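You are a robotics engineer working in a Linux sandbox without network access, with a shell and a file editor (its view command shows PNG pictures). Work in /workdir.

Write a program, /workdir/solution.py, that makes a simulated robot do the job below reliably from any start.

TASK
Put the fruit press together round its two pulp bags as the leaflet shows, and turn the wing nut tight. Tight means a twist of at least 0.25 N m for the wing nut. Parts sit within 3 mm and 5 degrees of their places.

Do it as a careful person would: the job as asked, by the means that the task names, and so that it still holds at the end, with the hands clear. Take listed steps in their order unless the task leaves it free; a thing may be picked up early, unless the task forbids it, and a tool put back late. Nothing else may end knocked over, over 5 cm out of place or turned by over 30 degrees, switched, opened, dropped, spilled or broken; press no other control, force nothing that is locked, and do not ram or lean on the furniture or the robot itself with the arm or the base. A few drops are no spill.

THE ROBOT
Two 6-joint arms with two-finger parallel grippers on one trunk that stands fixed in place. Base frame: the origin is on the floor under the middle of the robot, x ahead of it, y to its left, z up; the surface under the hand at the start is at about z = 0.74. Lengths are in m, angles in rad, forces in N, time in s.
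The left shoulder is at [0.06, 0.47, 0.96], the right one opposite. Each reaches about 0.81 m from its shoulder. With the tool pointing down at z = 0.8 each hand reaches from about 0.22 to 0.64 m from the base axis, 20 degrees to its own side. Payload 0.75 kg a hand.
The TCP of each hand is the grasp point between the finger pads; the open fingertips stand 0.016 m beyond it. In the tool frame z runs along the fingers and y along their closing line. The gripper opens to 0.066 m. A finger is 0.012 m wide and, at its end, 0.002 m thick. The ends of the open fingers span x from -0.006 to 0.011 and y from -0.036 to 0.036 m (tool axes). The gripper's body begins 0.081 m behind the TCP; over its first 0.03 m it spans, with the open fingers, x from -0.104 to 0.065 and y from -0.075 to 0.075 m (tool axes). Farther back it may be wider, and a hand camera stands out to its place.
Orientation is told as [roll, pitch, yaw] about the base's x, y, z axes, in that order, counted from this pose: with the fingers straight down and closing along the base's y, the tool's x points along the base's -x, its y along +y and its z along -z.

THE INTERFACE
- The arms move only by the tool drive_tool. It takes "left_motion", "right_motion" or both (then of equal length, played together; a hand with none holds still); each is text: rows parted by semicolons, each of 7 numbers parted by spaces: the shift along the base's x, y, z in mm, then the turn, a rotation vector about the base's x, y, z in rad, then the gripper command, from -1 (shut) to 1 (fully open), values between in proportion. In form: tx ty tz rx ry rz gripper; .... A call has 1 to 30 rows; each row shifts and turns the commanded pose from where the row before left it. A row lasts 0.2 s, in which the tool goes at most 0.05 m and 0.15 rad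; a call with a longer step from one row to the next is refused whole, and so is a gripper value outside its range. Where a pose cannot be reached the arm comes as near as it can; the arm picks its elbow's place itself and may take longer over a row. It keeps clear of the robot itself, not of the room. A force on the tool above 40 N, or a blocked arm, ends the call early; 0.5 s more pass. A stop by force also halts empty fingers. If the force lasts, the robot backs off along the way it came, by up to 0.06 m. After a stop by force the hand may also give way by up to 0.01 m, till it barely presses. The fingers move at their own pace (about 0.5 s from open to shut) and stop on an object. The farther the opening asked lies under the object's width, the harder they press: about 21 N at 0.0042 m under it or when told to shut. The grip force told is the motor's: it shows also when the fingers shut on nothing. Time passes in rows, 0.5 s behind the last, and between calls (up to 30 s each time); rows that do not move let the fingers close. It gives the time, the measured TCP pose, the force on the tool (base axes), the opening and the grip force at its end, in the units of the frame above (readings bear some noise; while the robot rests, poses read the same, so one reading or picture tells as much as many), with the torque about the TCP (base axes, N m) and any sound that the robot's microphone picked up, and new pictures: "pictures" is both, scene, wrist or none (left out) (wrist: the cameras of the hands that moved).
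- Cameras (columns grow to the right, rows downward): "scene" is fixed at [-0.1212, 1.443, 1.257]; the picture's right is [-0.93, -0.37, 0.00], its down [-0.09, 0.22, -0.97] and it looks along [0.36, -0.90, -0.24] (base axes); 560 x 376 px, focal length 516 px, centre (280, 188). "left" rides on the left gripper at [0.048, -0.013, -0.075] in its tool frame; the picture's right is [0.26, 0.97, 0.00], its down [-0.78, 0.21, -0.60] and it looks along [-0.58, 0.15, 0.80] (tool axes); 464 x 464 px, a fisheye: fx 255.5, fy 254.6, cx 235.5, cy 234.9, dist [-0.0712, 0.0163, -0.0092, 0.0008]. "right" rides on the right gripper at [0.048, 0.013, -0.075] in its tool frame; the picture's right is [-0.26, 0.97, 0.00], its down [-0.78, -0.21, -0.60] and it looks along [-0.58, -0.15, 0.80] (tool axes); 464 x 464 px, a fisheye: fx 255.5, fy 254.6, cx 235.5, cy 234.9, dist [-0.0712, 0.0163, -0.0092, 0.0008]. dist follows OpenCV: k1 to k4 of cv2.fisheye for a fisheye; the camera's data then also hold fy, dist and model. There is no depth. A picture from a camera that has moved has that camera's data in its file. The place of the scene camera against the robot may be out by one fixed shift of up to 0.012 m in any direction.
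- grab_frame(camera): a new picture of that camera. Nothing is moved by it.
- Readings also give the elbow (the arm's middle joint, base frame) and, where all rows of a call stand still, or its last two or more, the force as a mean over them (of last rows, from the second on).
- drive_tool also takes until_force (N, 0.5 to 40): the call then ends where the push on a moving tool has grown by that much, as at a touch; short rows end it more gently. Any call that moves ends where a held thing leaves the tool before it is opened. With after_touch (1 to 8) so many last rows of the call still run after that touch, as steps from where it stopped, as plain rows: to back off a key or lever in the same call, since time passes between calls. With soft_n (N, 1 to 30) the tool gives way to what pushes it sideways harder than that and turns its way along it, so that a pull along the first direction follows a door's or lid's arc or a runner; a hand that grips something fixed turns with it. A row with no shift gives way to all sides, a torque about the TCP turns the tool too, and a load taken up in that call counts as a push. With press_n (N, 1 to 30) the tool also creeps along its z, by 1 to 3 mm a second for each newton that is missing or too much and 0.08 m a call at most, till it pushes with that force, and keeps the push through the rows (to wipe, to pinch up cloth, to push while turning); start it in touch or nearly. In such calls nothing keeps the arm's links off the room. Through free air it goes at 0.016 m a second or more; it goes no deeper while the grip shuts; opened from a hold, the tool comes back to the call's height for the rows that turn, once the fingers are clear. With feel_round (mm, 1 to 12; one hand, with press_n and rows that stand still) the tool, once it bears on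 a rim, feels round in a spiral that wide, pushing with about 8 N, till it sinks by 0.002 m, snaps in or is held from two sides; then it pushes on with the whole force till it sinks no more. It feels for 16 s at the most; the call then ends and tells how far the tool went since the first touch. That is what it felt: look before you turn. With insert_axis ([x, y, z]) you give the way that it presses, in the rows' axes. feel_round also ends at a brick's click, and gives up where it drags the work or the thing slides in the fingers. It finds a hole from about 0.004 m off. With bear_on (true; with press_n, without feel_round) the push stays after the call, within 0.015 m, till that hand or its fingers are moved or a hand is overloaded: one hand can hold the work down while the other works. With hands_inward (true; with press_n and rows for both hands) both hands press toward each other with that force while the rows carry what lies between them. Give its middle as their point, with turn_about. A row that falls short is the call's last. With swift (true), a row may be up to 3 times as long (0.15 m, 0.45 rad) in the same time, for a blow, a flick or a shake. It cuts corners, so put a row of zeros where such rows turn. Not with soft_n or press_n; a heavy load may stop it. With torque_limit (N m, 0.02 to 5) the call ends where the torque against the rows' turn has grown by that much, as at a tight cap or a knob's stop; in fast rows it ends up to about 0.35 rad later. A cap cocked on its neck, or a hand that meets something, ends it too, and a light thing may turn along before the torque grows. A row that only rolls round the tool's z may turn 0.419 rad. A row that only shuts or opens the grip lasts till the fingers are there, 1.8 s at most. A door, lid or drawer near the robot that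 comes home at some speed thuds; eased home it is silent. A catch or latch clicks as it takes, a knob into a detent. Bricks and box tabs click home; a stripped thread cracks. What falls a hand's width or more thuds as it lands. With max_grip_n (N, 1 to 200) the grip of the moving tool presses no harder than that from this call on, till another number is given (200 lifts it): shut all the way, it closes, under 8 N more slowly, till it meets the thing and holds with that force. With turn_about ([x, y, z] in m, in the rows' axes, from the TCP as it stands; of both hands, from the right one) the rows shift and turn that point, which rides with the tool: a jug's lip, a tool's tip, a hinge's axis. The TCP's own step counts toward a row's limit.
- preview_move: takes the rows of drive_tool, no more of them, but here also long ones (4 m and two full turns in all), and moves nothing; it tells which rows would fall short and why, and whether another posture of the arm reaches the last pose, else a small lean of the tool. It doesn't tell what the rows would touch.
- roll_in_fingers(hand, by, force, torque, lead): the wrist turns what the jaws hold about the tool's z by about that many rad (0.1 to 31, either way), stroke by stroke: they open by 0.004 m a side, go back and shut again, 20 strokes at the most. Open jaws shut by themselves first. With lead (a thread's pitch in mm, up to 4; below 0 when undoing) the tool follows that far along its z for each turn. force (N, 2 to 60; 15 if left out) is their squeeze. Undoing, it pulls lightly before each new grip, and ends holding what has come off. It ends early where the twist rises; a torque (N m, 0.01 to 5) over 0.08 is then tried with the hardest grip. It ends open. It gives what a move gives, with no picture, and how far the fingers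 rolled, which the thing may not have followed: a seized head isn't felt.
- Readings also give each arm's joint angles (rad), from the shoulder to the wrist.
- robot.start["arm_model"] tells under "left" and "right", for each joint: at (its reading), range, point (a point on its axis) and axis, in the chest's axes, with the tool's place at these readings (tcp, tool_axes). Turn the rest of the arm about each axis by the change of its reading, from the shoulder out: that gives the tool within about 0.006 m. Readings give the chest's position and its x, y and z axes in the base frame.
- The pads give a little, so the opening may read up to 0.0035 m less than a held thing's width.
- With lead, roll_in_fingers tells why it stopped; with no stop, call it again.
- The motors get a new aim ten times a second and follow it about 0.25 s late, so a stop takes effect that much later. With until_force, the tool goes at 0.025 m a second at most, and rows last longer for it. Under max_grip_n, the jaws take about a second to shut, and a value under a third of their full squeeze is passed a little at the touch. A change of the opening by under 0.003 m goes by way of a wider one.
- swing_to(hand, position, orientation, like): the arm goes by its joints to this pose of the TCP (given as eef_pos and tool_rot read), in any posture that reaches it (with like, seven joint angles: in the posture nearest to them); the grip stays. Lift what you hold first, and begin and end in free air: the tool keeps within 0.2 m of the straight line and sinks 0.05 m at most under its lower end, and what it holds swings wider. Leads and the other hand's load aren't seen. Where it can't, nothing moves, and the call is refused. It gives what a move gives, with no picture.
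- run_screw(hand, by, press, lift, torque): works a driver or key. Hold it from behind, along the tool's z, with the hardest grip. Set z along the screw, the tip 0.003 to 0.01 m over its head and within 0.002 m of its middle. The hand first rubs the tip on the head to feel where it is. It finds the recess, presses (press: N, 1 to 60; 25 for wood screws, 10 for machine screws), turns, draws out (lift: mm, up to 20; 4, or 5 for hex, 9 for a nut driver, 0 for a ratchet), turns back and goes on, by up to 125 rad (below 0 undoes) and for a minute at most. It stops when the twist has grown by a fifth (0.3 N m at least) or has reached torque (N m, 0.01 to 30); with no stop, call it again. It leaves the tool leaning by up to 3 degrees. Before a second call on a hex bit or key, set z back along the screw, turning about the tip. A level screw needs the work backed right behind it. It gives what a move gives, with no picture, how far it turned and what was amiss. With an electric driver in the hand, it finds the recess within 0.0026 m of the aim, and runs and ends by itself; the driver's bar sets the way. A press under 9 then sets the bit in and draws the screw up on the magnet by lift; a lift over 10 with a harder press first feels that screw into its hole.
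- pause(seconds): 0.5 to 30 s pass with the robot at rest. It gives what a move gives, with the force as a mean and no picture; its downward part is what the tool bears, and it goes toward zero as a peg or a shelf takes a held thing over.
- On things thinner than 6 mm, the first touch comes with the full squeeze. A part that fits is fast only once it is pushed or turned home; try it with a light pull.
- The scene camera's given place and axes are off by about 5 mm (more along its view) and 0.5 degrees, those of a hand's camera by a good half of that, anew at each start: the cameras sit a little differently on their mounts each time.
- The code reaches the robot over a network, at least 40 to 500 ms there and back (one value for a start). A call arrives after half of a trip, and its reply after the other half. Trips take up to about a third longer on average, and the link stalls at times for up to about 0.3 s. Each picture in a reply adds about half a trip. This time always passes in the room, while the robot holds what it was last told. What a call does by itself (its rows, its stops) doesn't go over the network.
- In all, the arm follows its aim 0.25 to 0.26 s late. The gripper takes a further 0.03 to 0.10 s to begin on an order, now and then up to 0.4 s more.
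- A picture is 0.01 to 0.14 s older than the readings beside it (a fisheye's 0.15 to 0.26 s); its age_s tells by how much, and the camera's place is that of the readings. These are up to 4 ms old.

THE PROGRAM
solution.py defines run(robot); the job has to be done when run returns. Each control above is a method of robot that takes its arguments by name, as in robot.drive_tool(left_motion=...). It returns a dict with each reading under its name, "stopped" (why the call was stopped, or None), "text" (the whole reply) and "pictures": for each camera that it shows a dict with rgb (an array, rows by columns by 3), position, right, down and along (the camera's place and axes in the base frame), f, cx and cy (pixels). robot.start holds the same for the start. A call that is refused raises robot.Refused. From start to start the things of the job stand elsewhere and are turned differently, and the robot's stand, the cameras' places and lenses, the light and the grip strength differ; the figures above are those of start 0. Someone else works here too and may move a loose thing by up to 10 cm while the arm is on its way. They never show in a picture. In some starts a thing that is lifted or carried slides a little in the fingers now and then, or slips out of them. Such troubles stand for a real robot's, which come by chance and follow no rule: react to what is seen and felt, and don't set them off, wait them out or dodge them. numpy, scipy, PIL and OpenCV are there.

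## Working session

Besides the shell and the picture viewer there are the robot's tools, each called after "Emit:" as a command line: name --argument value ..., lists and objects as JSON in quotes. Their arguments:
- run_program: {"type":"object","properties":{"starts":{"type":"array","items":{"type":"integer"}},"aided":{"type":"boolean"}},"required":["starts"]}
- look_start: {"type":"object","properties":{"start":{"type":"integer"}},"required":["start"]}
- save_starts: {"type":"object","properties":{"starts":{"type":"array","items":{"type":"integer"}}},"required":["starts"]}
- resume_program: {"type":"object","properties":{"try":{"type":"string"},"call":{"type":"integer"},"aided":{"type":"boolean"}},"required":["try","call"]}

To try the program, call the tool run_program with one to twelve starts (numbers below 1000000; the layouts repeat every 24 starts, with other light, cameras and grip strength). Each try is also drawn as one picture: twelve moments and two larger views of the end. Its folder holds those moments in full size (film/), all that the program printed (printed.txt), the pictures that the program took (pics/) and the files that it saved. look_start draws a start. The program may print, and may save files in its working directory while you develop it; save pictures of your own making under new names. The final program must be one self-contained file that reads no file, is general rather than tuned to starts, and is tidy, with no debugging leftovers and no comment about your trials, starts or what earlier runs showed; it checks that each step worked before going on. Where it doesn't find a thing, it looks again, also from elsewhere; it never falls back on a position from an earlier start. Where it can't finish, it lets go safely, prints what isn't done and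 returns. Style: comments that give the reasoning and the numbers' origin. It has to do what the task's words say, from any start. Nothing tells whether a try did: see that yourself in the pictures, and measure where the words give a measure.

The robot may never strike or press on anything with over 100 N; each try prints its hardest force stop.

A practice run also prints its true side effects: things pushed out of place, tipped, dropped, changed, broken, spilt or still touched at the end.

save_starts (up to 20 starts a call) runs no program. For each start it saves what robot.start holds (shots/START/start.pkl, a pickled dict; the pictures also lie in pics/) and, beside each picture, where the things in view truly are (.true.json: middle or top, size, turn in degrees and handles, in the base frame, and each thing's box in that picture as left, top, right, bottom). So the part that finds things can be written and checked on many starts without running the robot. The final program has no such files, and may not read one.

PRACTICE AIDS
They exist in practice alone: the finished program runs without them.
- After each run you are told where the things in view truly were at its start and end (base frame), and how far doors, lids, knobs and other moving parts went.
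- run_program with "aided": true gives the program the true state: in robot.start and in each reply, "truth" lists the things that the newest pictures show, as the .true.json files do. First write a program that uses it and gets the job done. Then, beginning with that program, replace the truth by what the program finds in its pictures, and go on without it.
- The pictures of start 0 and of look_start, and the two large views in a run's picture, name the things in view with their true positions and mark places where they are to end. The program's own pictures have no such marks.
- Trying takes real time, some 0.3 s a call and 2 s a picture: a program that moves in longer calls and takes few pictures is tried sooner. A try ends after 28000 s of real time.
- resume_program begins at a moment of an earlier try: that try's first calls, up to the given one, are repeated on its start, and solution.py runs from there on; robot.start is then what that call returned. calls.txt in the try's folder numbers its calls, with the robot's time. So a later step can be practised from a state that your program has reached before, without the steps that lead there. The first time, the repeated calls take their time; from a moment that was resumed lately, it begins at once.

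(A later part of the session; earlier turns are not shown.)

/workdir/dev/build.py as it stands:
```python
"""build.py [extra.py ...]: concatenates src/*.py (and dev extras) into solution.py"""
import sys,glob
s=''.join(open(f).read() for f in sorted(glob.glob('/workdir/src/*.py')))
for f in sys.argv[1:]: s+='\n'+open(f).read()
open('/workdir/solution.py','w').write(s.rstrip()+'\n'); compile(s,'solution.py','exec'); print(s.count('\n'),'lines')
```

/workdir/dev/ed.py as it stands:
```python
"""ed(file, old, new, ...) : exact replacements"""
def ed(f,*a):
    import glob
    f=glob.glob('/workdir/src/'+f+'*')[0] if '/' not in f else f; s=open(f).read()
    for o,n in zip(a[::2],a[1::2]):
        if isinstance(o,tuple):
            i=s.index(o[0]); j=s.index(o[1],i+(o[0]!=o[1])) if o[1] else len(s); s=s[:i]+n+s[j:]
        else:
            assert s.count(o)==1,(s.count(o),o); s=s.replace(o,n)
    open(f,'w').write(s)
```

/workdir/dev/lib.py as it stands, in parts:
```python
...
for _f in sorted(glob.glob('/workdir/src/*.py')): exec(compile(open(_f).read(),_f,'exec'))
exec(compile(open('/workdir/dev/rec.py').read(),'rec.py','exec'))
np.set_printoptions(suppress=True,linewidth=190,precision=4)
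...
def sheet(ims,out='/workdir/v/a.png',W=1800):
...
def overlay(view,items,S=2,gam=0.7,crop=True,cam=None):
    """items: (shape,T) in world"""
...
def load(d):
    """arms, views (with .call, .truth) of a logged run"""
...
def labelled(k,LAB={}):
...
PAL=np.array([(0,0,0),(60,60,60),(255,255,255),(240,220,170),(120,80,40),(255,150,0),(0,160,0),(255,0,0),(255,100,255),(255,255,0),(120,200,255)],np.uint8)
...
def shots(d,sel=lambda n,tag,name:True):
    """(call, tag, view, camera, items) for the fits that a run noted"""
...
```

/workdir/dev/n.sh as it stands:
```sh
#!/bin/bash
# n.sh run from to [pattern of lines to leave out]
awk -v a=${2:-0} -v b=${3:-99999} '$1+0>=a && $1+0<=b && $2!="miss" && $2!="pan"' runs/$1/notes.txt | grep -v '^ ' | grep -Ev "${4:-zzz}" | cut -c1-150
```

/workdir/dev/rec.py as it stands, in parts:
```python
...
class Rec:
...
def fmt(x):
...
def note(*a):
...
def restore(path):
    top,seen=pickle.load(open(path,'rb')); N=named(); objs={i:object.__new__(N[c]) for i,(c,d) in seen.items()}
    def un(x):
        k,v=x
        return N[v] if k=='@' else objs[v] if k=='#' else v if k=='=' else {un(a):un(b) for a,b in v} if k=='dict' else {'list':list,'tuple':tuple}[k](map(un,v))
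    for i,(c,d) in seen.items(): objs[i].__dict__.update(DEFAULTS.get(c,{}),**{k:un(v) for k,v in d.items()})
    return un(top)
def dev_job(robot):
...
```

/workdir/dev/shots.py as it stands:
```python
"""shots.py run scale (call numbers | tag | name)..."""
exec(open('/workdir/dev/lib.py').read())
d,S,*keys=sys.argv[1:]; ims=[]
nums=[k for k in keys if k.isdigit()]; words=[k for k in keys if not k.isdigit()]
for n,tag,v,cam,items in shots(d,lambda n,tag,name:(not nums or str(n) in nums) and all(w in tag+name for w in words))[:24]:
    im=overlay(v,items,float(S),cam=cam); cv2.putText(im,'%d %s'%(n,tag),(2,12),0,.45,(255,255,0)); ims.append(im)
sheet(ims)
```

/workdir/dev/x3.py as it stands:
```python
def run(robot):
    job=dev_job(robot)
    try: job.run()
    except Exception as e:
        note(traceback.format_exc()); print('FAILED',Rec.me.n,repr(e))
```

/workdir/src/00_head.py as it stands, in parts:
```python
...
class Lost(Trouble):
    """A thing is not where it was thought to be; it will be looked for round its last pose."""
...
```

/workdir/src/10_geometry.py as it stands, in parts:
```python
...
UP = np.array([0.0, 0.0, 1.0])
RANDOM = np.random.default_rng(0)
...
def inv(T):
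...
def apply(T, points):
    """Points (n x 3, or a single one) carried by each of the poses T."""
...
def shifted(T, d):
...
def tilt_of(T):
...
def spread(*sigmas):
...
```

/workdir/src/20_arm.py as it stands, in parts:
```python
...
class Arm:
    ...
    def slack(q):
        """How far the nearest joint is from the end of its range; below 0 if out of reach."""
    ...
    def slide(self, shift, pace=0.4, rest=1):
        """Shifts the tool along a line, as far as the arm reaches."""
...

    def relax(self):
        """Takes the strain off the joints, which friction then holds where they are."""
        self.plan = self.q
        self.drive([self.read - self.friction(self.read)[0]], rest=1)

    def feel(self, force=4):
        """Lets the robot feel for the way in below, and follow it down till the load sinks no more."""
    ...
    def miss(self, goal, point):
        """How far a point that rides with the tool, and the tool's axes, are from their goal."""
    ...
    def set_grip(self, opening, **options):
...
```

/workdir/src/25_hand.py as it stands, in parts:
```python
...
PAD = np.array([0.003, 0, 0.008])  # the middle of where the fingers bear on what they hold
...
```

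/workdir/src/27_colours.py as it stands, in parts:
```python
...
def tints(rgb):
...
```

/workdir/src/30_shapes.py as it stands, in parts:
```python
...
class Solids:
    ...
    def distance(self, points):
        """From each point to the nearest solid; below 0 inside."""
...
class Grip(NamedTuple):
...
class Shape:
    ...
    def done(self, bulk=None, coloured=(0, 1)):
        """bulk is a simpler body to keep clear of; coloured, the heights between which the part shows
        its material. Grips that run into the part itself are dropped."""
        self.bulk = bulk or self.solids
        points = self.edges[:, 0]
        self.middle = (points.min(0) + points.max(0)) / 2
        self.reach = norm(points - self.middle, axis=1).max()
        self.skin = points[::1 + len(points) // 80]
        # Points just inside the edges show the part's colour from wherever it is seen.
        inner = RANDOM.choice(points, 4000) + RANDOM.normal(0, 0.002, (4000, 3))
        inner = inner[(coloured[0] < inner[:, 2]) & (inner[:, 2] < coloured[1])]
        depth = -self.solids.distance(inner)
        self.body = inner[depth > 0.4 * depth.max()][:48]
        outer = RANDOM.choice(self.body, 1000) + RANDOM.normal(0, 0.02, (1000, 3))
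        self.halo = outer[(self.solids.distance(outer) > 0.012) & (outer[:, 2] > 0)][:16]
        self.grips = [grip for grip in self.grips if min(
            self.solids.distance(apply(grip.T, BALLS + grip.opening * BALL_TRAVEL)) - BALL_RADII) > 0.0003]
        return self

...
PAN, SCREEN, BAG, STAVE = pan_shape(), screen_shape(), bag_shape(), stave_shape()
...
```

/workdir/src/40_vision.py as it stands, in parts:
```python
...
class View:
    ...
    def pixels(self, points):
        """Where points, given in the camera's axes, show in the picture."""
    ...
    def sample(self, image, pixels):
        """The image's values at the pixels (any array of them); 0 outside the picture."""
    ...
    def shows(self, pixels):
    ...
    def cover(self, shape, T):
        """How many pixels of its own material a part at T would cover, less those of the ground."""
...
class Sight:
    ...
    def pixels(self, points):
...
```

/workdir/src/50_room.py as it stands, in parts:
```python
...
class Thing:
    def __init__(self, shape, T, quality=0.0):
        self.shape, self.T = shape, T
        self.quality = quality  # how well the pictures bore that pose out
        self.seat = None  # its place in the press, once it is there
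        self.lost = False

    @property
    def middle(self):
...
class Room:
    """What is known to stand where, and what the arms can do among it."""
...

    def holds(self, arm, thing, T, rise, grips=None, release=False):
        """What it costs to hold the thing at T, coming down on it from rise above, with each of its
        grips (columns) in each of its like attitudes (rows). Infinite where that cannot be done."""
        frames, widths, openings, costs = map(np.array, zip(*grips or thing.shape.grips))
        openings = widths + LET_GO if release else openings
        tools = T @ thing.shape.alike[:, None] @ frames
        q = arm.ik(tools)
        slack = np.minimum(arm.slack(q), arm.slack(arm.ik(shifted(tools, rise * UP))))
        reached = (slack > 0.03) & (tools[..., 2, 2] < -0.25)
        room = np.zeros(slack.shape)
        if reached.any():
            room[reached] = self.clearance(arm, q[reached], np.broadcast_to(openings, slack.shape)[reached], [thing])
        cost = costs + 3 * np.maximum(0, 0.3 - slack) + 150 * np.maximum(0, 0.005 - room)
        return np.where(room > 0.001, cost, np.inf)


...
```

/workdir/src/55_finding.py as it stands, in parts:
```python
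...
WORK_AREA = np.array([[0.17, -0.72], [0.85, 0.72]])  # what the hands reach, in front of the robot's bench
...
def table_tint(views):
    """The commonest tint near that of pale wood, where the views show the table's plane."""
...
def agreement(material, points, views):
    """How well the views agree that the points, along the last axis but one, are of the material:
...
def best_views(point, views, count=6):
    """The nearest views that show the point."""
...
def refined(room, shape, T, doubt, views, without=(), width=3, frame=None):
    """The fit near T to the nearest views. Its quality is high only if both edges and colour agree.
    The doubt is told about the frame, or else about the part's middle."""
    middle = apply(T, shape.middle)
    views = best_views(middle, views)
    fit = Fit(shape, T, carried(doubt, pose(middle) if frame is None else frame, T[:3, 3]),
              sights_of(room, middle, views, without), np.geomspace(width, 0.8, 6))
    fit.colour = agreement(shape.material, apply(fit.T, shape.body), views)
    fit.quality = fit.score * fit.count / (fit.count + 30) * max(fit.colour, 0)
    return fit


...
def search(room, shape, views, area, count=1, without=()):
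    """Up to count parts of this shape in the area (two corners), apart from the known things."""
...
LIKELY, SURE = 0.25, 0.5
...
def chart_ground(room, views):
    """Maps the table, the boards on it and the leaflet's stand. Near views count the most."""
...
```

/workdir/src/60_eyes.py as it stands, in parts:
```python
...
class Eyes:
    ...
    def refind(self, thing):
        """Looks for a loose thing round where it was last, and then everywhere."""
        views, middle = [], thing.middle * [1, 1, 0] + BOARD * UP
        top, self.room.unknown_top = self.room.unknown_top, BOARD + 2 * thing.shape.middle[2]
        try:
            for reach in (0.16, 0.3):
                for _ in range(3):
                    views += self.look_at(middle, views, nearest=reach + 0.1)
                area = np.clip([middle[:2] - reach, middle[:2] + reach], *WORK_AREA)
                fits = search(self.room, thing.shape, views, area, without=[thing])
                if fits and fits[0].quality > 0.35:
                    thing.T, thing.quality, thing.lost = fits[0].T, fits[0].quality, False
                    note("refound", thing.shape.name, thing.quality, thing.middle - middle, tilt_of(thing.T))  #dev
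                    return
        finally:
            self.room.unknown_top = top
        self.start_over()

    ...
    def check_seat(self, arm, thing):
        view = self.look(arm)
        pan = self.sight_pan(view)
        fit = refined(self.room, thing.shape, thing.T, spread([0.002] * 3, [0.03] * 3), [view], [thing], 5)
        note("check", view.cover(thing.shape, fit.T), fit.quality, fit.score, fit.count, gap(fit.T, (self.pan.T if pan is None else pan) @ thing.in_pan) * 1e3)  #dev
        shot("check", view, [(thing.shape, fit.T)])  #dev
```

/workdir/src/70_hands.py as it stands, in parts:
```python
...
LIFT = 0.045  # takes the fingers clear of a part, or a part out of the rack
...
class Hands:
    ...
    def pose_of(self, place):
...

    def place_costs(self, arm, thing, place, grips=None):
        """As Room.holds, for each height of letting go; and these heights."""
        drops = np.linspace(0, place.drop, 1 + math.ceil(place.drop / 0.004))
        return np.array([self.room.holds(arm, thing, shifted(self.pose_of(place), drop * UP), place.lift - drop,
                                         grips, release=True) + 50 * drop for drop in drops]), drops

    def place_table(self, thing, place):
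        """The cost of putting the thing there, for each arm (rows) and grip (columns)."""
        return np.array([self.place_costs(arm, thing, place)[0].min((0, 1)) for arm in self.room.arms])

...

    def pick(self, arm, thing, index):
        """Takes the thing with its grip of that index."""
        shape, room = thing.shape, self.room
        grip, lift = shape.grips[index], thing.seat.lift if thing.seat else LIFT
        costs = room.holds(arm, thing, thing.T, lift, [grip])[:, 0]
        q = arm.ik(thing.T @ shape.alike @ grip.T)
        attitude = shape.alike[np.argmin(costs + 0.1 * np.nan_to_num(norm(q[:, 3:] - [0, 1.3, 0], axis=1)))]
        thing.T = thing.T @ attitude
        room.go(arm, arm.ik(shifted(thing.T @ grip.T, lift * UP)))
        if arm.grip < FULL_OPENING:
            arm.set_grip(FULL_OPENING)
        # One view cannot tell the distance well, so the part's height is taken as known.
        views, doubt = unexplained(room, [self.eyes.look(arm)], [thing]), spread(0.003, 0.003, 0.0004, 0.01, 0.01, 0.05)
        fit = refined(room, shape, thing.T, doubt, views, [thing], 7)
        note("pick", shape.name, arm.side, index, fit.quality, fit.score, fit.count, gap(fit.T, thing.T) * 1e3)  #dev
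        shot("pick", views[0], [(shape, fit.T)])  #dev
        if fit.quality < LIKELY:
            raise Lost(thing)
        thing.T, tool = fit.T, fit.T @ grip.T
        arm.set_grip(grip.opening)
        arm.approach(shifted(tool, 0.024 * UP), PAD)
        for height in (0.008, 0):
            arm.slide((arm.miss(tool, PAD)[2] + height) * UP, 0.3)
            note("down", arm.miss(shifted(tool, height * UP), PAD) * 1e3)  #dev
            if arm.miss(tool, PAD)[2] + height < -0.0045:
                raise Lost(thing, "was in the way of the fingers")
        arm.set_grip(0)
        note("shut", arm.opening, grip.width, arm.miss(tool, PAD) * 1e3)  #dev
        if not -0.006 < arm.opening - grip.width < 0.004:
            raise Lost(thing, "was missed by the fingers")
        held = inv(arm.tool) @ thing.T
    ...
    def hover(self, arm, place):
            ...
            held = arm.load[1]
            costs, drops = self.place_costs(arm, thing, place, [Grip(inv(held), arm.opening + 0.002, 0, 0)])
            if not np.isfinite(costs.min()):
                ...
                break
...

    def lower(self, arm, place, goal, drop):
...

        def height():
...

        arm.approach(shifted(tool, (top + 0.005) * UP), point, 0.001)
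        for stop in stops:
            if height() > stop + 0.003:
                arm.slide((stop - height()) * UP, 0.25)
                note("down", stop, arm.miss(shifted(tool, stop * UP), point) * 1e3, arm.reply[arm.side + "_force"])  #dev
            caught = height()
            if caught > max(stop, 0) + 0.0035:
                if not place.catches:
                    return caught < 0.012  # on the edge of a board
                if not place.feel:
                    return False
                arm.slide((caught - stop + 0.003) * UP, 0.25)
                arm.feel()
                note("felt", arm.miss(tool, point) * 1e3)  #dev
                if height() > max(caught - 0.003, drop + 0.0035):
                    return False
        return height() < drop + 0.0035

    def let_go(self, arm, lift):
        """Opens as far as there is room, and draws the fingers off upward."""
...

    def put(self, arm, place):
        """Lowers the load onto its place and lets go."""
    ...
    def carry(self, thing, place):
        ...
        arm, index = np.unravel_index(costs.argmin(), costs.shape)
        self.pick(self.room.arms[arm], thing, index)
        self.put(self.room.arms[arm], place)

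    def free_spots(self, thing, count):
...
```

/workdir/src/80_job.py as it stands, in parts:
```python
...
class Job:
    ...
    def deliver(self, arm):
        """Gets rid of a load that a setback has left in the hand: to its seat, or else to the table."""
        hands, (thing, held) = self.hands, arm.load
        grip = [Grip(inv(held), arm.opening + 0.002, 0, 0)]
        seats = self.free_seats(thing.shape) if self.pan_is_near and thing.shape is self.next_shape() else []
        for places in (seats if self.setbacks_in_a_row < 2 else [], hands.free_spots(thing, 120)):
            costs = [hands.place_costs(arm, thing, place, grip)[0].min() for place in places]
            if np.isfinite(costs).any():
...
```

```bash
cd /workdir && dev/n.sh 018_start14 255 9999 'true pick|true held|shut|checkpoint' | cut -c1-125 | head -110
```

```text
256 put pulp bag left True 0.00291 0
258 held 0 1.7 1.7 0.493 0.721 86 [0.1 -0.1 0.1 0.6 -0.4 -2.5]
260 down 0.013 [1.3 0.7 0.4 -1.9 -1.2 3.5] (-0.1 0.2 0.2)
261 down 0.006 [1.5 1.6 -0.4 0.5 -1.4 4.7] (-0.4 1.1 1.7)
262 down -0.0015 [1.5 2.1 -0.9 2.7 -2.8 9.3] (0.2 -1.1 1.9)
266 check 842 0.371 0.646 87 [-4.0 0.6 -1.4 16.6 47.4 -0.2]
266    true check [-1.5 -3.9 -1.1] yaw -1 tilt 0 2.9
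266 next pulp bag [1.1] [1.1] 0
269 pick pulp bag left 47 0.454 0.668 92 [2.0 -0.2 1.0 -25.2 -3.9 44.0]
274 down [-0.0 0.5 0.7 1.8 -2.4 -1.9]
275 down [1.2 -0.1 0.0 -2.8 -0.8 -2.1]
278 held 0 1.8 1.8 0.506 0.75 80 [-0.5 0.6 -1.4 8.8 -13.1 0.2]
278 TROUBLE no room to put the pulp bag down
280 put pulp bag left False 0.0522 0
282 held 0 1.7 1.7 0.49 0.727 80 [0.7 -0.3 -0.4 6.8 -6.0 -1.3]
285 down -0.0015 [0.5 -1.0 0.3 -1.8 -3.2 -3.4] (-0.1 -0.7 3.4)
288 next pulp bag [1.1] [1.1] 0
291 pick pulp bag left 47 0.455 0.73 93 [-0.7 0.3 -1.6 10.0 -4.8 -3.9]
294 down [-0.0 0.9 0.4 2.6 -3.1 2.6]
295 down [-0.0 0.6 -0.5 3.4 -3.1 2.7]
298 held 0 1.7 1.7 0.414 0.691 80 [-0.8 1.6 0.8 -0.1 -14.2 6.8]
298 TROUBLE no room to put the pulp bag down
300 put pulp bag left False 0.0573 0
302 held 0 1.7 1.8 0.499 0.723 79 [0.2 0.0 -0.5 2.5 13.3 -1.7]
305 down -0.0015 [1.5 0.5 0.1 0.6 -0.1 4.4] (1.1 -0.3 2.1)
308 next pulp bag [1.1] [1.1] 0
311 pick pulp bag left 47 0.528 0.733 93 [-1.3 0.3 -1.7 -3.1 -13.9 -18.6]
314 down [-0.4 0.0 0.1 0.5 -4.8 -8.7]
315 down [-0.6 0.2 0.2 -0.3 -2.2 -8.0]
318 held 0 1.8 1.8 0.537 0.778 79 [-0.5 0.8 0.5 8.5 -8.5 2.2]
318 TROUBLE no room to put the pulp bag down
320 put pulp bag left False 0.0186 0
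322 held 0 1.7 1.8 0.506 0.733 79 [0.1 0.1 0.0 1.2 2.2 -1.4]
324 down -0.0015 [-1.4 0.4 -0.2 5.5 4.2 -4.4] (1.2 0.2 0.2)
327 next pulp bag [1.1] [1.1] 0
330 pick pulp bag left 47 0.521 0.723 93 [2.2 1.3 -1.6 4.0 -10.8 -10.1]
333 down [0.8 1.5 0.4 -0.4 -1.0 -2.8]
334 down [0.4 1.7 0.4 0.5 -0.6 -3.5]
337 held 0 1.8 1.8 0.576 0.832 80 [-0.4 1.6 0.6 -2.0 0.2 -5.3]
337 TROUBLE no room to put the pulp bag down
339 put pulp bag left False 0.077 0
342 held 0 1.8 1.8 0.523 0.776 80 [0.2 0.0 0.5 -1.8 -5.5 -1.6]
344 down -0.0015 [1.2 1.6 0.8 2.7 -1.9 4.3] (-1.0 -0.5 1.3)
347 next pulp bag [1.1] [1.1] 0
350 pick pulp bag left 47 0.535 0.764 93 [0.1 -2.5 -1.7 0.4 8.1 -18.1]
353 down [0.8 0.2 0.7 3.4 -4.6 6.4]
354 down [0.4 0.3 -0.6 3.6 -2.9 8.1]
357 held 0 1.7 1.8 0.488 0.724 80 [-0.8 1.7 1.2 0.1 -5.3 3.6]
357 put pulp bag left True 1.2 0.012
361 held 0 1.7 1.7 0.42 0.707 70 [0.6 -0.1 -0.5 3.2 10.1 -0.8]
366 down 0.012 [-1.0 1.3 -1.6 3.4 7.1 3.1] (-0.2 -0.7 -0.2)
370 check 623 0.46 0.711 85 [1.9 0.9 -0.2 3.0 -2.4 -16.0]
370    true check [-5.4 -5.0 -1.3] yaw 0 tilt 0 0.5
370 next stave [0.0 0.0 0.0 0.0 0.1 0.3 0.4 1.1] [0.0 0.0 0.0 0.0 0.1 0.3 0.4 2.2] 7
374 pick stave left 9 0.351 0.605 83 [-5.0 -0.6 -0.2 -13.5 24.7 -10.7]
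381 down [0.7 1.5 -7.3 -7.1 0.4 3.7]
381 TROUBLE the stave was in the way of the fingers
391 refound stave 0.649 [0.001 -0.001 0.053] 0.0125
391 next stave [0.0 0.0 0.0 0.0 0.1 0.3 0.4 1.1] [0.0 0.0 0.0 0.0 0.1 0.3 0.4 2.2] 7
393 pick stave left 9 0.392 0.662 84 [-0.9 1.3 -0.2 4.9 12.4 8.4]
396 down [1.0 0.2 3.9 -1.9 -6.3 3.5]
397 down [0.8 -0.0 -1.5 -3.0 -5.7 5.1]
400 held 3 1.6 1.9 0.354 0.898 59 [0.3 1.1 -0.6 0.0 10.3 -3.0]
400 put stave left True 0.0329 0
404 held 0 1.7 1.7 0.0585 0.759 59 [-0.0 -0.2 -0.3 3.1 -1.3 1.3]
406 down 0.0155 [0.1 -0.4 1.4 3.5 1.8 -0.1] (-2.6 0.6 1.1)
407 down 0.0085 [-0.0 -0.4 -1.2 4.2 -1.0 1.9] (1.2 0.2 2.8)
408 down -0.0015 [-0.1 0.7 -2.0 8.3 1.0 -2.3] (1.6 -0.1 6.2)
412 check 67 0.115 0.65 69 [0.7 -0.7 0.9 -7.8 -4.8 20.5]
412    true check [-5.3 -3.1 0.3] yaw -2 tilt 0 0.7
412 next stave [0.006 0.006 0.006 0.006 0.132 0.273 0.434] [0.006 0.006 0.006 0.006 0.132 0.273 0.434] 6
415 pick stave left 6 0.466 0.695 81 [-4.6 0.9 -0.6 4.7 29.9 -31.0]
418 down [1.5 0.7 3.3 0.0 -4.1 -5.2]
419 down [1.1 1.2 -1.5 0.1 -2.2 -5.4]
422 held 2 1.5 1.8 0.365 0.838 56 [-1.0 1.5 2.6 -11.7 -3.3 -5.1]
422 put stave left True 0.0279 0
425 held 0 1.6 1.6 0.241 0.646 56 [0.3 -0.5 -0.2 7.2 0.2 -0.3]
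427 down 0.0155 [0.4 0.9 -2.8 5.9 1.2 1.3] (0.5 -0.6 3.8)
428 down 0.0085 [0.2 1.1 1.5 4.7 -0.3 2.1] (0.2 -1.4 3.2)
429 down -0.0015 [0.3 0.9 -1.4 4.9 1.5 1.7] (3.0 -1.5 3.7)
433 check 51 0.128 0.832 63 [-0.7 -0.1 0.1 0.5 7.9 -12.7]
433    true check [-3.4 -2.8 0.9] yaw 0 tilt 0 0.5
433 next stave [0.006 0.006 0.006 0.006 0.132 0.273] [0.006 0.006 0.006 0.006 0.132 0.273] 5
436 pick stave left 3 0.148 0.722 84 [-3.4 2.2 -0.4 -2.8 27.9 1.3]
436 TROUBLE the stave is not where it was
445 refound stave 0.539 [-0.001 0.002 0.052] 0.00873
445 next stave [0.006 0.006 0.006 0.006 0.132 0.345] [0.006 0.006 0.006 0.006 0.132 0.345] 5
447 pick stave left 6 0.482 0.764 84 [-1.3 1.0 -0.2 6.5 12.1 6.4]
452 down [-2.1 -0.6 -1.1 -3.0 4.4 -1.9]
453 down [-1.7 -0.8 -0.3 -2.9 4.3 -0.2]
456 held 0 1.9 1.9 0.385 0.885 56 [-0.9 -0.0 1.2 -0.9 -5.0 1.4]
456 put stave left True 0.0501 0
459 held 6 1.5 1.7 0.164 0.727 35 [4.1 -0.8 -1.5 9.8 63.1 -6.6]
462 down 0.0155 [-0.2 -0.2 -1.0 -1.4 5.2 -5.9] (-0.9 0.7 3.1)
463 down 0.0085 [-0.1 0.7 0.0 1.1 4.1 -3.5] (1.0 -1.6 2.9)
464 down -0.0015 [-0.4 1.5 -2.2 5.0 1.9 -0.4] (-0.7 -0.1 6.3)
468 check 112 0.225 0.674 51 [-0.4 -0.1 0.8 -4.2 2.7 5.9]
468    true check [-2.6 -3.2 0.7] yaw -1 tilt 0 0.4
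468 next stave [0.006 0.006 0.006 0.006 0.132] [0.006 0.006 0.006 0.006 0.132] 4
471 pick stave left 3 0.122 0.696 84 [-2.2 0.8 -0.2 2.9 18.6 -15.3]
471 TROUBLE the stave is not where it was
480 refound stave 0.492 [-0.001 0.001 0.052] 0.00213
480 next stave [0.006 0.006 0.006 0.006 0.180] [0.006 0.006 0.006 0.006 0.180] 4
482 pick stave left 3 0.0674 0.768 84 [-0.5 -0.2 -0.2 -4.3 5.8 -4.7]
482 TROUBLE the stave is not where it was
```

```bash
cd /workdir && cat > dev/lv.py <<'E'
"""lv.py run calls...: pictures with their label maps"""
exec(open('/workdir/dev/lib.py').read())
d,*calls=sys.argv[1:]; ims=[]
st=sorted(glob.glob(f'/workdir/runs/{d}/state_*.pkl'),key=os.path.getmtime)[-1]; job=restore(st); TT={a.side:a.table_tint for a in job.room.arms}; print(TT)
for n,tag,v,cam,items in shots(d,lambda n,tag,name:str(n) in calls):
    v.arm.table_tint=TT[v.arm.side]; sh,T=items[0]
    u=v.pixels(apply(inv(cam)@T,sh.body)); t=tints(v.sample(v.image,u[v.shows(u)]))-v.arm.table_tint; print(n,np.percentile(t,[10,50,90],axis=0).round(2).tolist())
    ims+=[overlay(v,items,1,1,False,cam),np.ascontiguousarray(PAL[v.labels][::-1,::-1])]
sheet(ims,W=1900)
E
python dev/lv.py 018_start14 482 404 412 447
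```

```text
{'left': array([0.1254, 0.216 , 5.3379], dtype=float32), 'right': array([0.1258, 0.2151, 5.3714], dtype=float32)}
404 [[0.11, 0.06, -0.84], [0.24, 0.27, -0.72], [0.28, 0.33, -0.49]]
412 [[0.0, 0.02, -1.07], [0.22, 0.17, -0.58], [0.29, 0.32, 0.12]]
447 [[0.1, 0.11, -0.96], [0.2, 0.2, -0.38], [0.28, 0.36, -0.01]]
482 [[0.1, 0.09, -0.76], [0.17, 0.19, -0.25], [0.24, 0.3, -0.0]]
```

View /workdir/v/a.png

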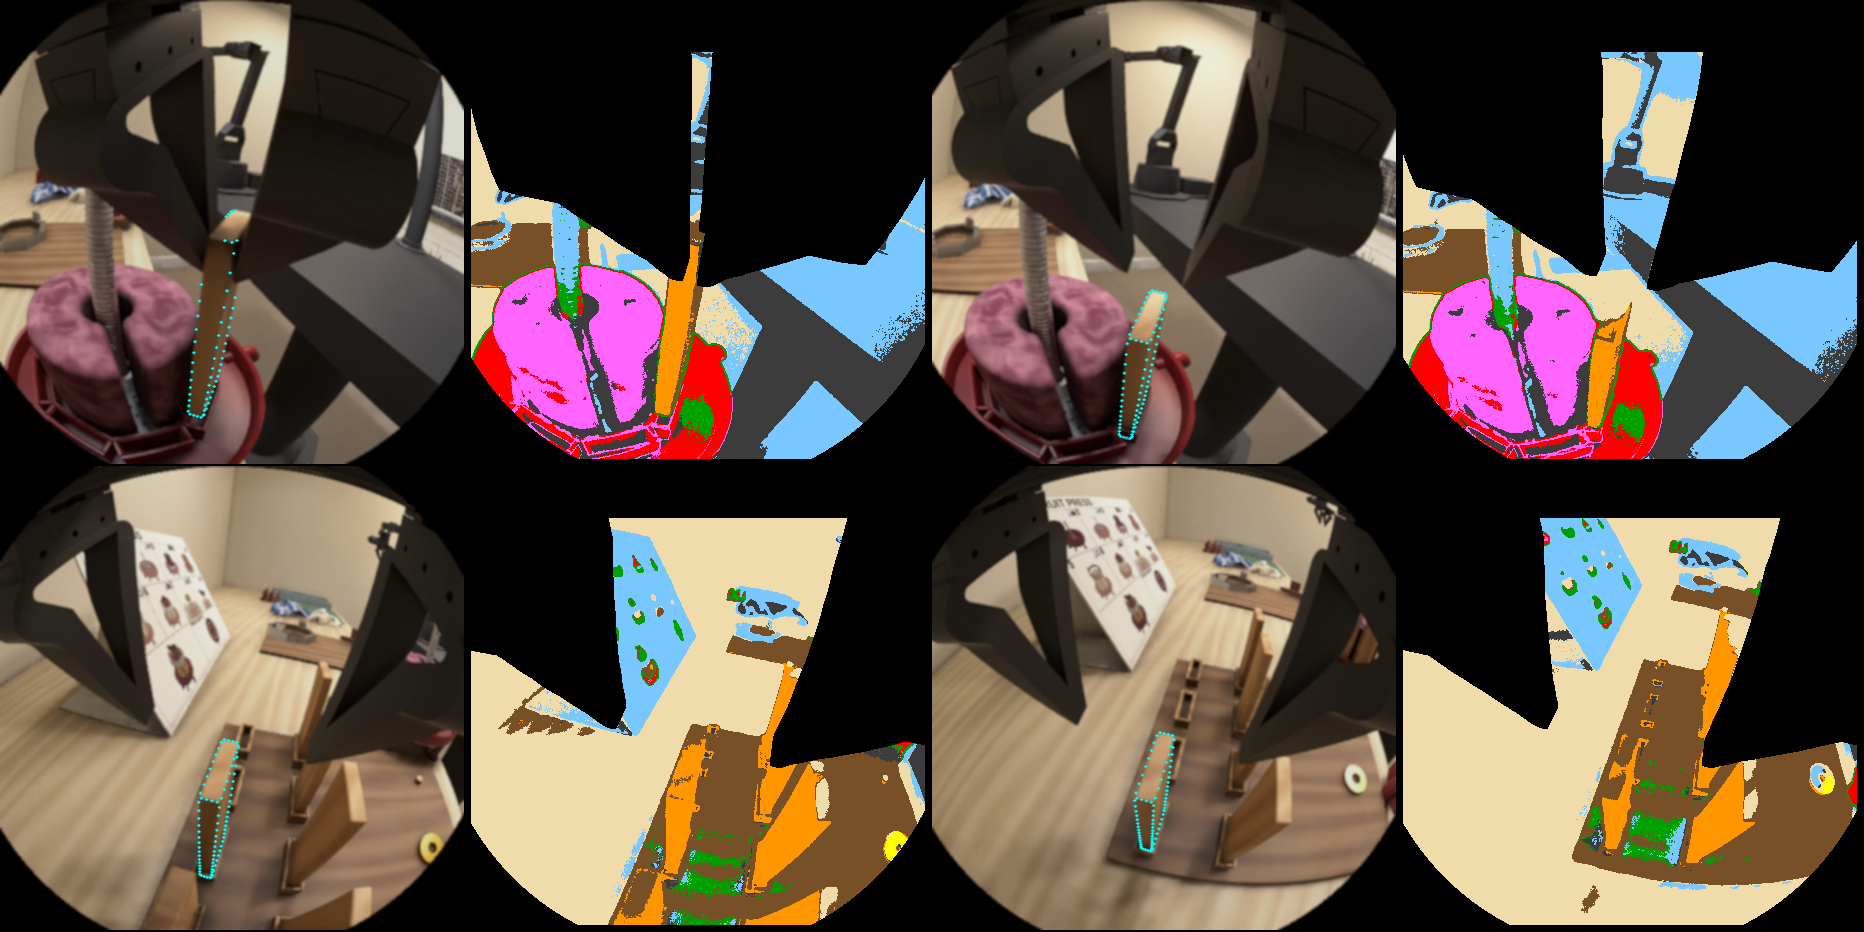

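```bash
cd /workdir && dev/n.sh 018_start14 370 480 | grep -E "true|pick" | cut -c1-100; python dev/shots.py 018_start14 2.5 374 393 400 415 422 456 459 468; cat dev/t2.py
```

```text
370    true check [-5.4 -5.0 -1.3] yaw 0 tilt 0 0.5
374 pick stave left 9 0.351 0.605 83 [-5.0 -0.6 -0.2 -13.5 24.7 -10.7]
374    true pick [-3.0 -5.9 2.8] yaw 0 tilt 0 0.5
393 pick stave left 9 0.392 0.662 84 [-0.9 1.3 -0.2 4.9 12.4 8.4]
393    true pick [-3.8 -6.1 2.6] yaw 0 tilt 0 0.3
400    true held [-3.6 -5.6 2.4] yaw 0 tilt 1 0.9
404    true held [-4.3 -3.0 -0.0] yaw 0 tilt 0 0.6
412    true check [-5.3 -3.1 0.3] yaw -2 tilt 0 0.7
415 pick stave left 6 0.466 0.695 81 [-4.6 0.9 -0.6 4.7 29.9 -31.0]
415    true pick [-2.1 -7.4 1.1] yaw 0 tilt 0 0.3
422    true held [-3.2 -5.9 2.8] yaw -1 tilt 1 0.3
425    true held [-3.9 -3.1 1.4] yaw 0 tilt 1 0.6
433    true check [-3.4 -2.8 0.9] yaw 0 tilt 0 0.5
436 pick stave left 3 0.148 0.722 84 [-3.4 2.2 -0.4 -2.8 27.9 1.3]
436    true pick [-1.4 -6.6 0.6] yaw 0 tilt 0 0.7
447 pick stave left 6 0.482 0.764 84 [-1.3 1.0 -0.2 6.5 12.1 6.4]
447    true pick [-1.3 -6.6 2.9] yaw 0 tilt 0 0.3
456    true held [-2.6 -5.6 3.1] yaw 0 tilt 1 0.6
459    true held [-3.4 -3.5 1.4] yaw -1 tilt 1 3.7
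468    true check [-2.6 -3.2 0.7] yaw -1 tilt 0 0.4
471 pick stave left 3 0.122 0.696 84 [-2.2 0.8 -0.2 2.9 18.6 -15.3]
471    true pick [-1.8 -6.2 3.2] yaw 0 tilt 0 0.4
exec(open('/workdir/dev/lib.py').read())
ks=[int(a) for a in sys.argv[1:]] or range(120,132)
for k in ks:
    arms,V,things=labelled(k); room=Room(arms); t=time.time()
    for a in arms: a.table_tint=table_tint([v for v in V if v.arm is a])
    chart_ground(room,V); room.things=[things[0]]; out=str(k)
    for sh,n in((STAVE,8),(BAG,2),(PLATE,1),(SCREEN,1),(HOOP,1),(NUT,1),(WASHER,1)):
        t=time.time(); F=search(room,sh,V,WORK_AREA,n); out+=' %s(%.0fs)'%(sh.name[-4:],time.time()-t)
        for f in F:
            e=min((norm(apply(f.T,sh.middle)-th.middle),min(norm(gap(f.T@A,th.T)[3:]) for A in sh.alike)) for th in things if th.shape is sh)
            out+=' %.2f'%f.quality+('' if e[0]<.003 and e[1]<.14 else '[!%.0fmm %.0fd]'%(e[0]*1e3,e[1]/DEG))
            room.things.append(Thing(sh,f.T))
        out+=' MISS'*(n-len(F))
    print(out,flush=True)
```

View /workdir/v/a.png

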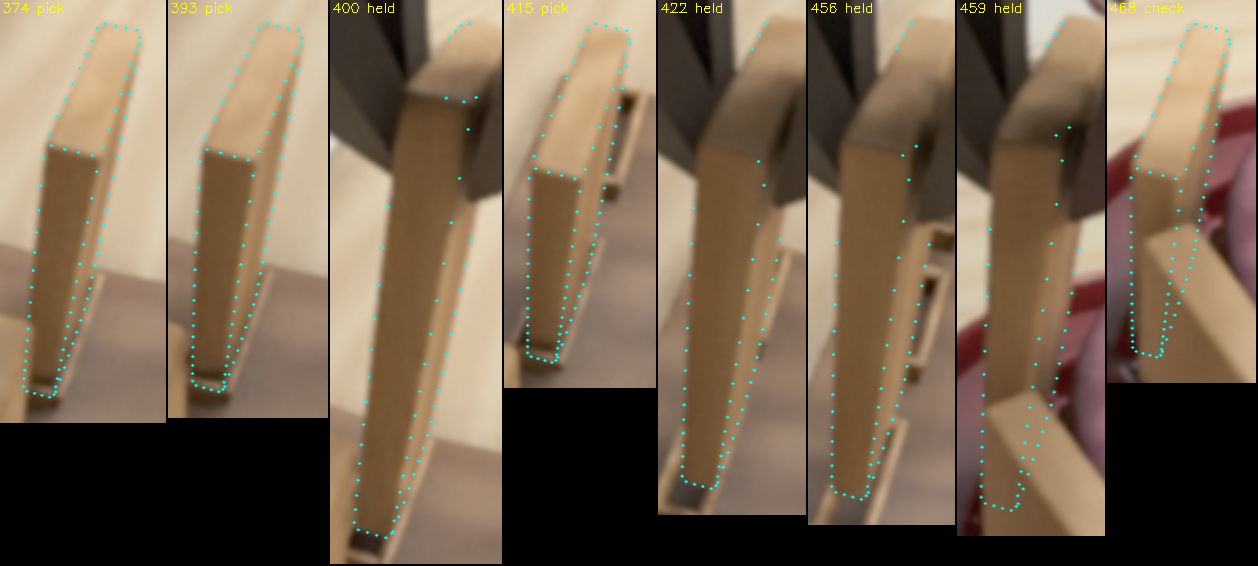

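```bash
cd /workdir && cat > dev/e1.py <<'E'
exec(open('dev/ed.py').read())
ed('20','''    def relax(self):''','''    def sink(self, height, goal):
        """Lowers the tool till height() reads the goal; tells whether it got there. Friction may leave
        it some millimetres short, but then it follows a further push, which it does not if it is blocked."""
        self.slide((goal - height()) * UP, 0.25)
        for _ in range(3):
            before = height()
            if before < goal + 0.0025:
                break
            self.slide(-min(before - goal, 0.004) * UP, 0.25)
            note("push", (before - goal) * 1e3, (height() - goal) * 1e3, self.reply[self.side + "_force"])  #dev
            if height() > before - 0.0012:
                break
        return height() < goal + 0.003

    def relax(self):''')
ed('30','''        outer = RANDOM.choice(self.body''','''        # Points deep inside it still do so if it lies a pixel or two off.
        inner = RANDOM.uniform(inner.min(0), inner.max(0), (20000, 3))
        depth = -self.solids.distance(inner)
        self.core = inner[depth > min(0.7 * depth.max(), 0.005)][:64]
        outer = RANDOM.choice(self.body''')
ed('55','fit.colour = agreement(shape.material, apply(fit.T, shape.body), views)','fit.colour = agreement(shape.material, apply(fit.T, shape.core), views)')
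ed('50','''grips=None, release=False):''','''grips=None, release=False, tight=False):''',
'''Infinite where that cannot be done."""''','''Infinite where that cannot be done.
        Once the thing is in the hand, a tight fit will do: that is what the plan's margins were for."""''',
'(slack > 0.03) &','(slack > (-0.02 if tight else 0.03)) &','room = np.zeros(slack.shape)','room = np.full(slack.shape, -1.0)',
'np.where(room > 0.001, cost','np.where(room > (-0.0025 if tight else 0.001), cost',
'''        self.lost = False
''','''        self.lost = False
        self.mishaps = np.zeros((2, len(shape.grips)))  # for each arm and grip
''')
ed('70',('    def place_costs','    def pick(self'),'''    def place_costs(self, arm, thing, place):
        """As Room.holds, for each height of letting go; and these heights. If the thing is in the hand,
        the only grip is the one that it has."""
        drops, held = np.linspace(0, place.drop, 1 + math.ceil(place.drop / 0.004)), bool(arm.load)
        grips = [Grip(inv(arm.load[1]), arm.opening + 0.002, 0, 0)] if held else None
        return np.array([self.room.holds(arm, thing, shifted(self.pose_of(place), drop * UP), place.lift - drop,
                                         grips, True, held) + 50 * drop for drop in drops]), drops

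    def place_table(self, thing, place):
        """The cost of putting the thing there, for each arm (rows) and grip (columns)."""
        return np.array([self.place_costs(arm, thing, place)[0].min((0, 1)) for arm in self.room.arms])

    def pick_table(self, thing, place=None):
        """The same for taking it from where it is, or from the place."""
        T, lift = (self.pose_of(place), place.lift) if place else (thing.T, LIFT)
        return np.array([self.room.holds(arm, thing, T, lift).min(0) for arm in self.room.arms]) + 0.3 * thing.mishaps

''','self.place_costs(arm, thing, place, [Grip(inv(held), arm.opening + 0.002, 0, 0)])','self.place_costs(arm, thing, place)',
'if fit.quality < LIKELY:','if fit.score < 0.5 or fit.quality < 0.1:',
('        for height in (0.008, 0):','        arm.set_grip(0)'),'''        for stop in (0.008, 0):
            if not arm.sink(lambda: -arm.miss(tool, PAD)[2], stop):
                raise Lost(thing, "was in the way of the fingers")
            note("down", arm.miss(shifted(tool, stop * UP), PAD) * 1e3)  #dev
''',('        for stop in stops:\n            if height()','    def let_go'),'''        for stop in stops:
            if height() > stop + 0.003 and not arm.sink(height, stop):
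                caught = height()
                note("caught", stop, arm.miss(tool, point) * 1e3)  #dev
                if not place.catches or caught < drop + 0.004:
                    return caught < 0.012 + drop  # home, or on the edge of a board
                if not place.feel:
                    return False
                arm.relax()
                arm.slide(0.003 * UP)
                arm.feel()
                note("felt", arm.miss(tool, point) * 1e3)  #dev
                if height() > max(caught - 0.003, drop + 0.004):
                    return False
            note("down", stop, arm.miss(shifted(tool, stop * UP), point) * 1e3, arm.reply[arm.side + "_force"])  #dev
        return height() < drop + 0.004

''','''        self.pick(self.room.arms[arm], thing, index)
        self.put(self.room.arms[arm], place)
''','''        thing.mishaps[arm, index] += 1  # unless all goes well
        self.pick(self.room.arms[arm], thing, index)
        self.put(self.room.arms[arm], place)
        thing.mishaps[arm, index] -= 1
''')
ed('80','''        hands, (thing, held) = self.hands, arm.load
        grip = [Grip(inv(held), arm.opening + 0.002, 0, 0)]
''','''        hands, thing = self.hands, arm.load[0]
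''','hands.place_costs(arm, thing, place, grip)','hands.place_costs(arm, thing, place)')
ed('60','''        middle * [1, 1, 0]''' if 0 else '''note("check", view.cover(thing.shape, fit.T), fit.quality''','''note("check", fit.quality''')
ed('dev/rec.py',"    return un(top)","    for o in objs.values():\n        if type(o) is Thing and getattr(o,'mishaps',np.zeros((0,0))).shape[1]!=len(o.shape.grips): o.mishaps=np.zeros((2,len(o.shape.grips)))\n    return un(top)")
E
python dev/e1.py && python dev/build.py dev/rec.py dev/x3.py && (python dev/t2.py 120 122 124 > v/o1.txt & python dev/t2.py 121 123 125 > v/o2.txt; wait; cat v/o1.txt v/o2.txt)
```

```text
2061 lines
120 tave(3s) 0.65 0.62[!11mm 3d] 0.62 0.61 0.54[!10mm 4d] 0.53 0.35 MISS  bag(1s) 0.85 0.57 late(1s) 0.79 reen(1s) 0.88 hoop(1s) 0.80  nut(1s) 0.56 sher(1s) 0.83
122 tave(3s) 0.68 0.68[!5mm 5d] 0.65 0.63 0.55[!4mm 7d] 0.41 0.37[!8mm 12d] MISS  bag(2s) 0.78 0.61 late(1s) 0.71 reen(1s) 0.93 hoop(1s) 0.85  nut(1s) 0.72 sher(1s) 0.70[!0mm 9d]
124 tave(4s) 0.69 0.68 0.61 0.58[!9mm 2d] 0.56 0.54[!5mm 1d] 0.52 MISS  bag(2s) 0.71 0.70 late(1s) 0.81 reen(1s) 0.92 hoop(1s) 0.73  nut(0s) 0.55 sher(1s) 0.68
121 tave(4s) 0.77 0.74 0.72 0.64 0.63 0.52[!4mm 2d] 0.46 0.35[!14mm 52d]  bag(1s) 0.83 0.74 late(1s) 0.81 reen(1s) 0.89 hoop(1s) 0.89  nut(1s) 0.61[!4mm 2d] sher(1s) 0.69[!0mm 16d]
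123 tave(3s) 0.74 0.68 0.66 0.65 0.64 0.64 0.60 0.58  bag(2s) 0.80 0.51 late(1s) 0.84 reen(1s) 0.83 hoop(1s) 0.77  nut(1s) 0.80 sher(2s) 0.45
125 tave(3s) 0.70 0.69 0.68 0.66 0.64 0.61 0.50 0.41  bag(2s) 0.76 MISS late(1s) 0.83 reen(1s) 0.90 hoop(1s) 0.77  nut(1s) 0.82 sher(1s) 0.90
```

```bash
cd /workdir && cat > dev/t.py <<'E'
exec(open('/workdir/dev/lib.py').read())
ims=[]
for k in (120,122,124):
    arms,V,things=labelled(k); room=Room(arms)
    for a in arms: a.table_tint=table_tint([v for v in V if v.arm is a])
    chart_ground(room,V); room.things=[things[0]]
    F=search(room,STAVE,V,WORK_AREA,8); S=[t for t in things if t.shape is STAVE]
    for f in F:
        m=apply(f.T,STAVE.middle); th=min(S,key=lambda t:norm(t.middle-m)); e=m-th.middle
        if norm(e)>.003:
            g=refined(room,STAVE,th.T,spread([.002]*3,[.03]*3),V)
            print(k,fmt([th.middle,e*1e3,tilt_of(f.T),f.score,f.colour,f.count,'true',g.score,g.colour,g.count]))
            if len(ims)<18: ims+=[overlay(v,[(STAVE,f.T)],3) for v in best_views(m,V,3)]
sheet(ims)
E
python dev/t.py
```

```text
120 ([0.591 0.224 0.806] [10.7 -1.1 -0.1] 0.0188 0.664 0.924 484 true 0.492 0.135 440)
120 ([0.601 0.295 0.796] [0.7 0.2 10.4] 0.0092 0.57 0.951 396 true 0.584 0.946 398)
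122 ([0.546 0.272 0.805] [4.8 0.3 -1.4] 0.0116 0.725 0.919 438 true 0.612 0.89 394)
122 ([0.546 0.345 0.805] [3.9 -0.3 -1.7] 0.00988 0.673 0.827 421 true 0.68 0.809 414)
122 ([0.481 0.272 0.812] [2.7 0.5 -8.0] 0.0188 0.693 0.523 436 true 0.631 0.578 375)
124 ([0.643 0.178 0.808] [6.0 0.6 -6.6] 0.0223 0.623 0.939 466 true 0.597 0.932 465)
124 ([0.643 0.321 0.810] [1.9 -0.5 -4.6] 0.0171 0.619 0.808 443 true 0.639 0.832 442)
```

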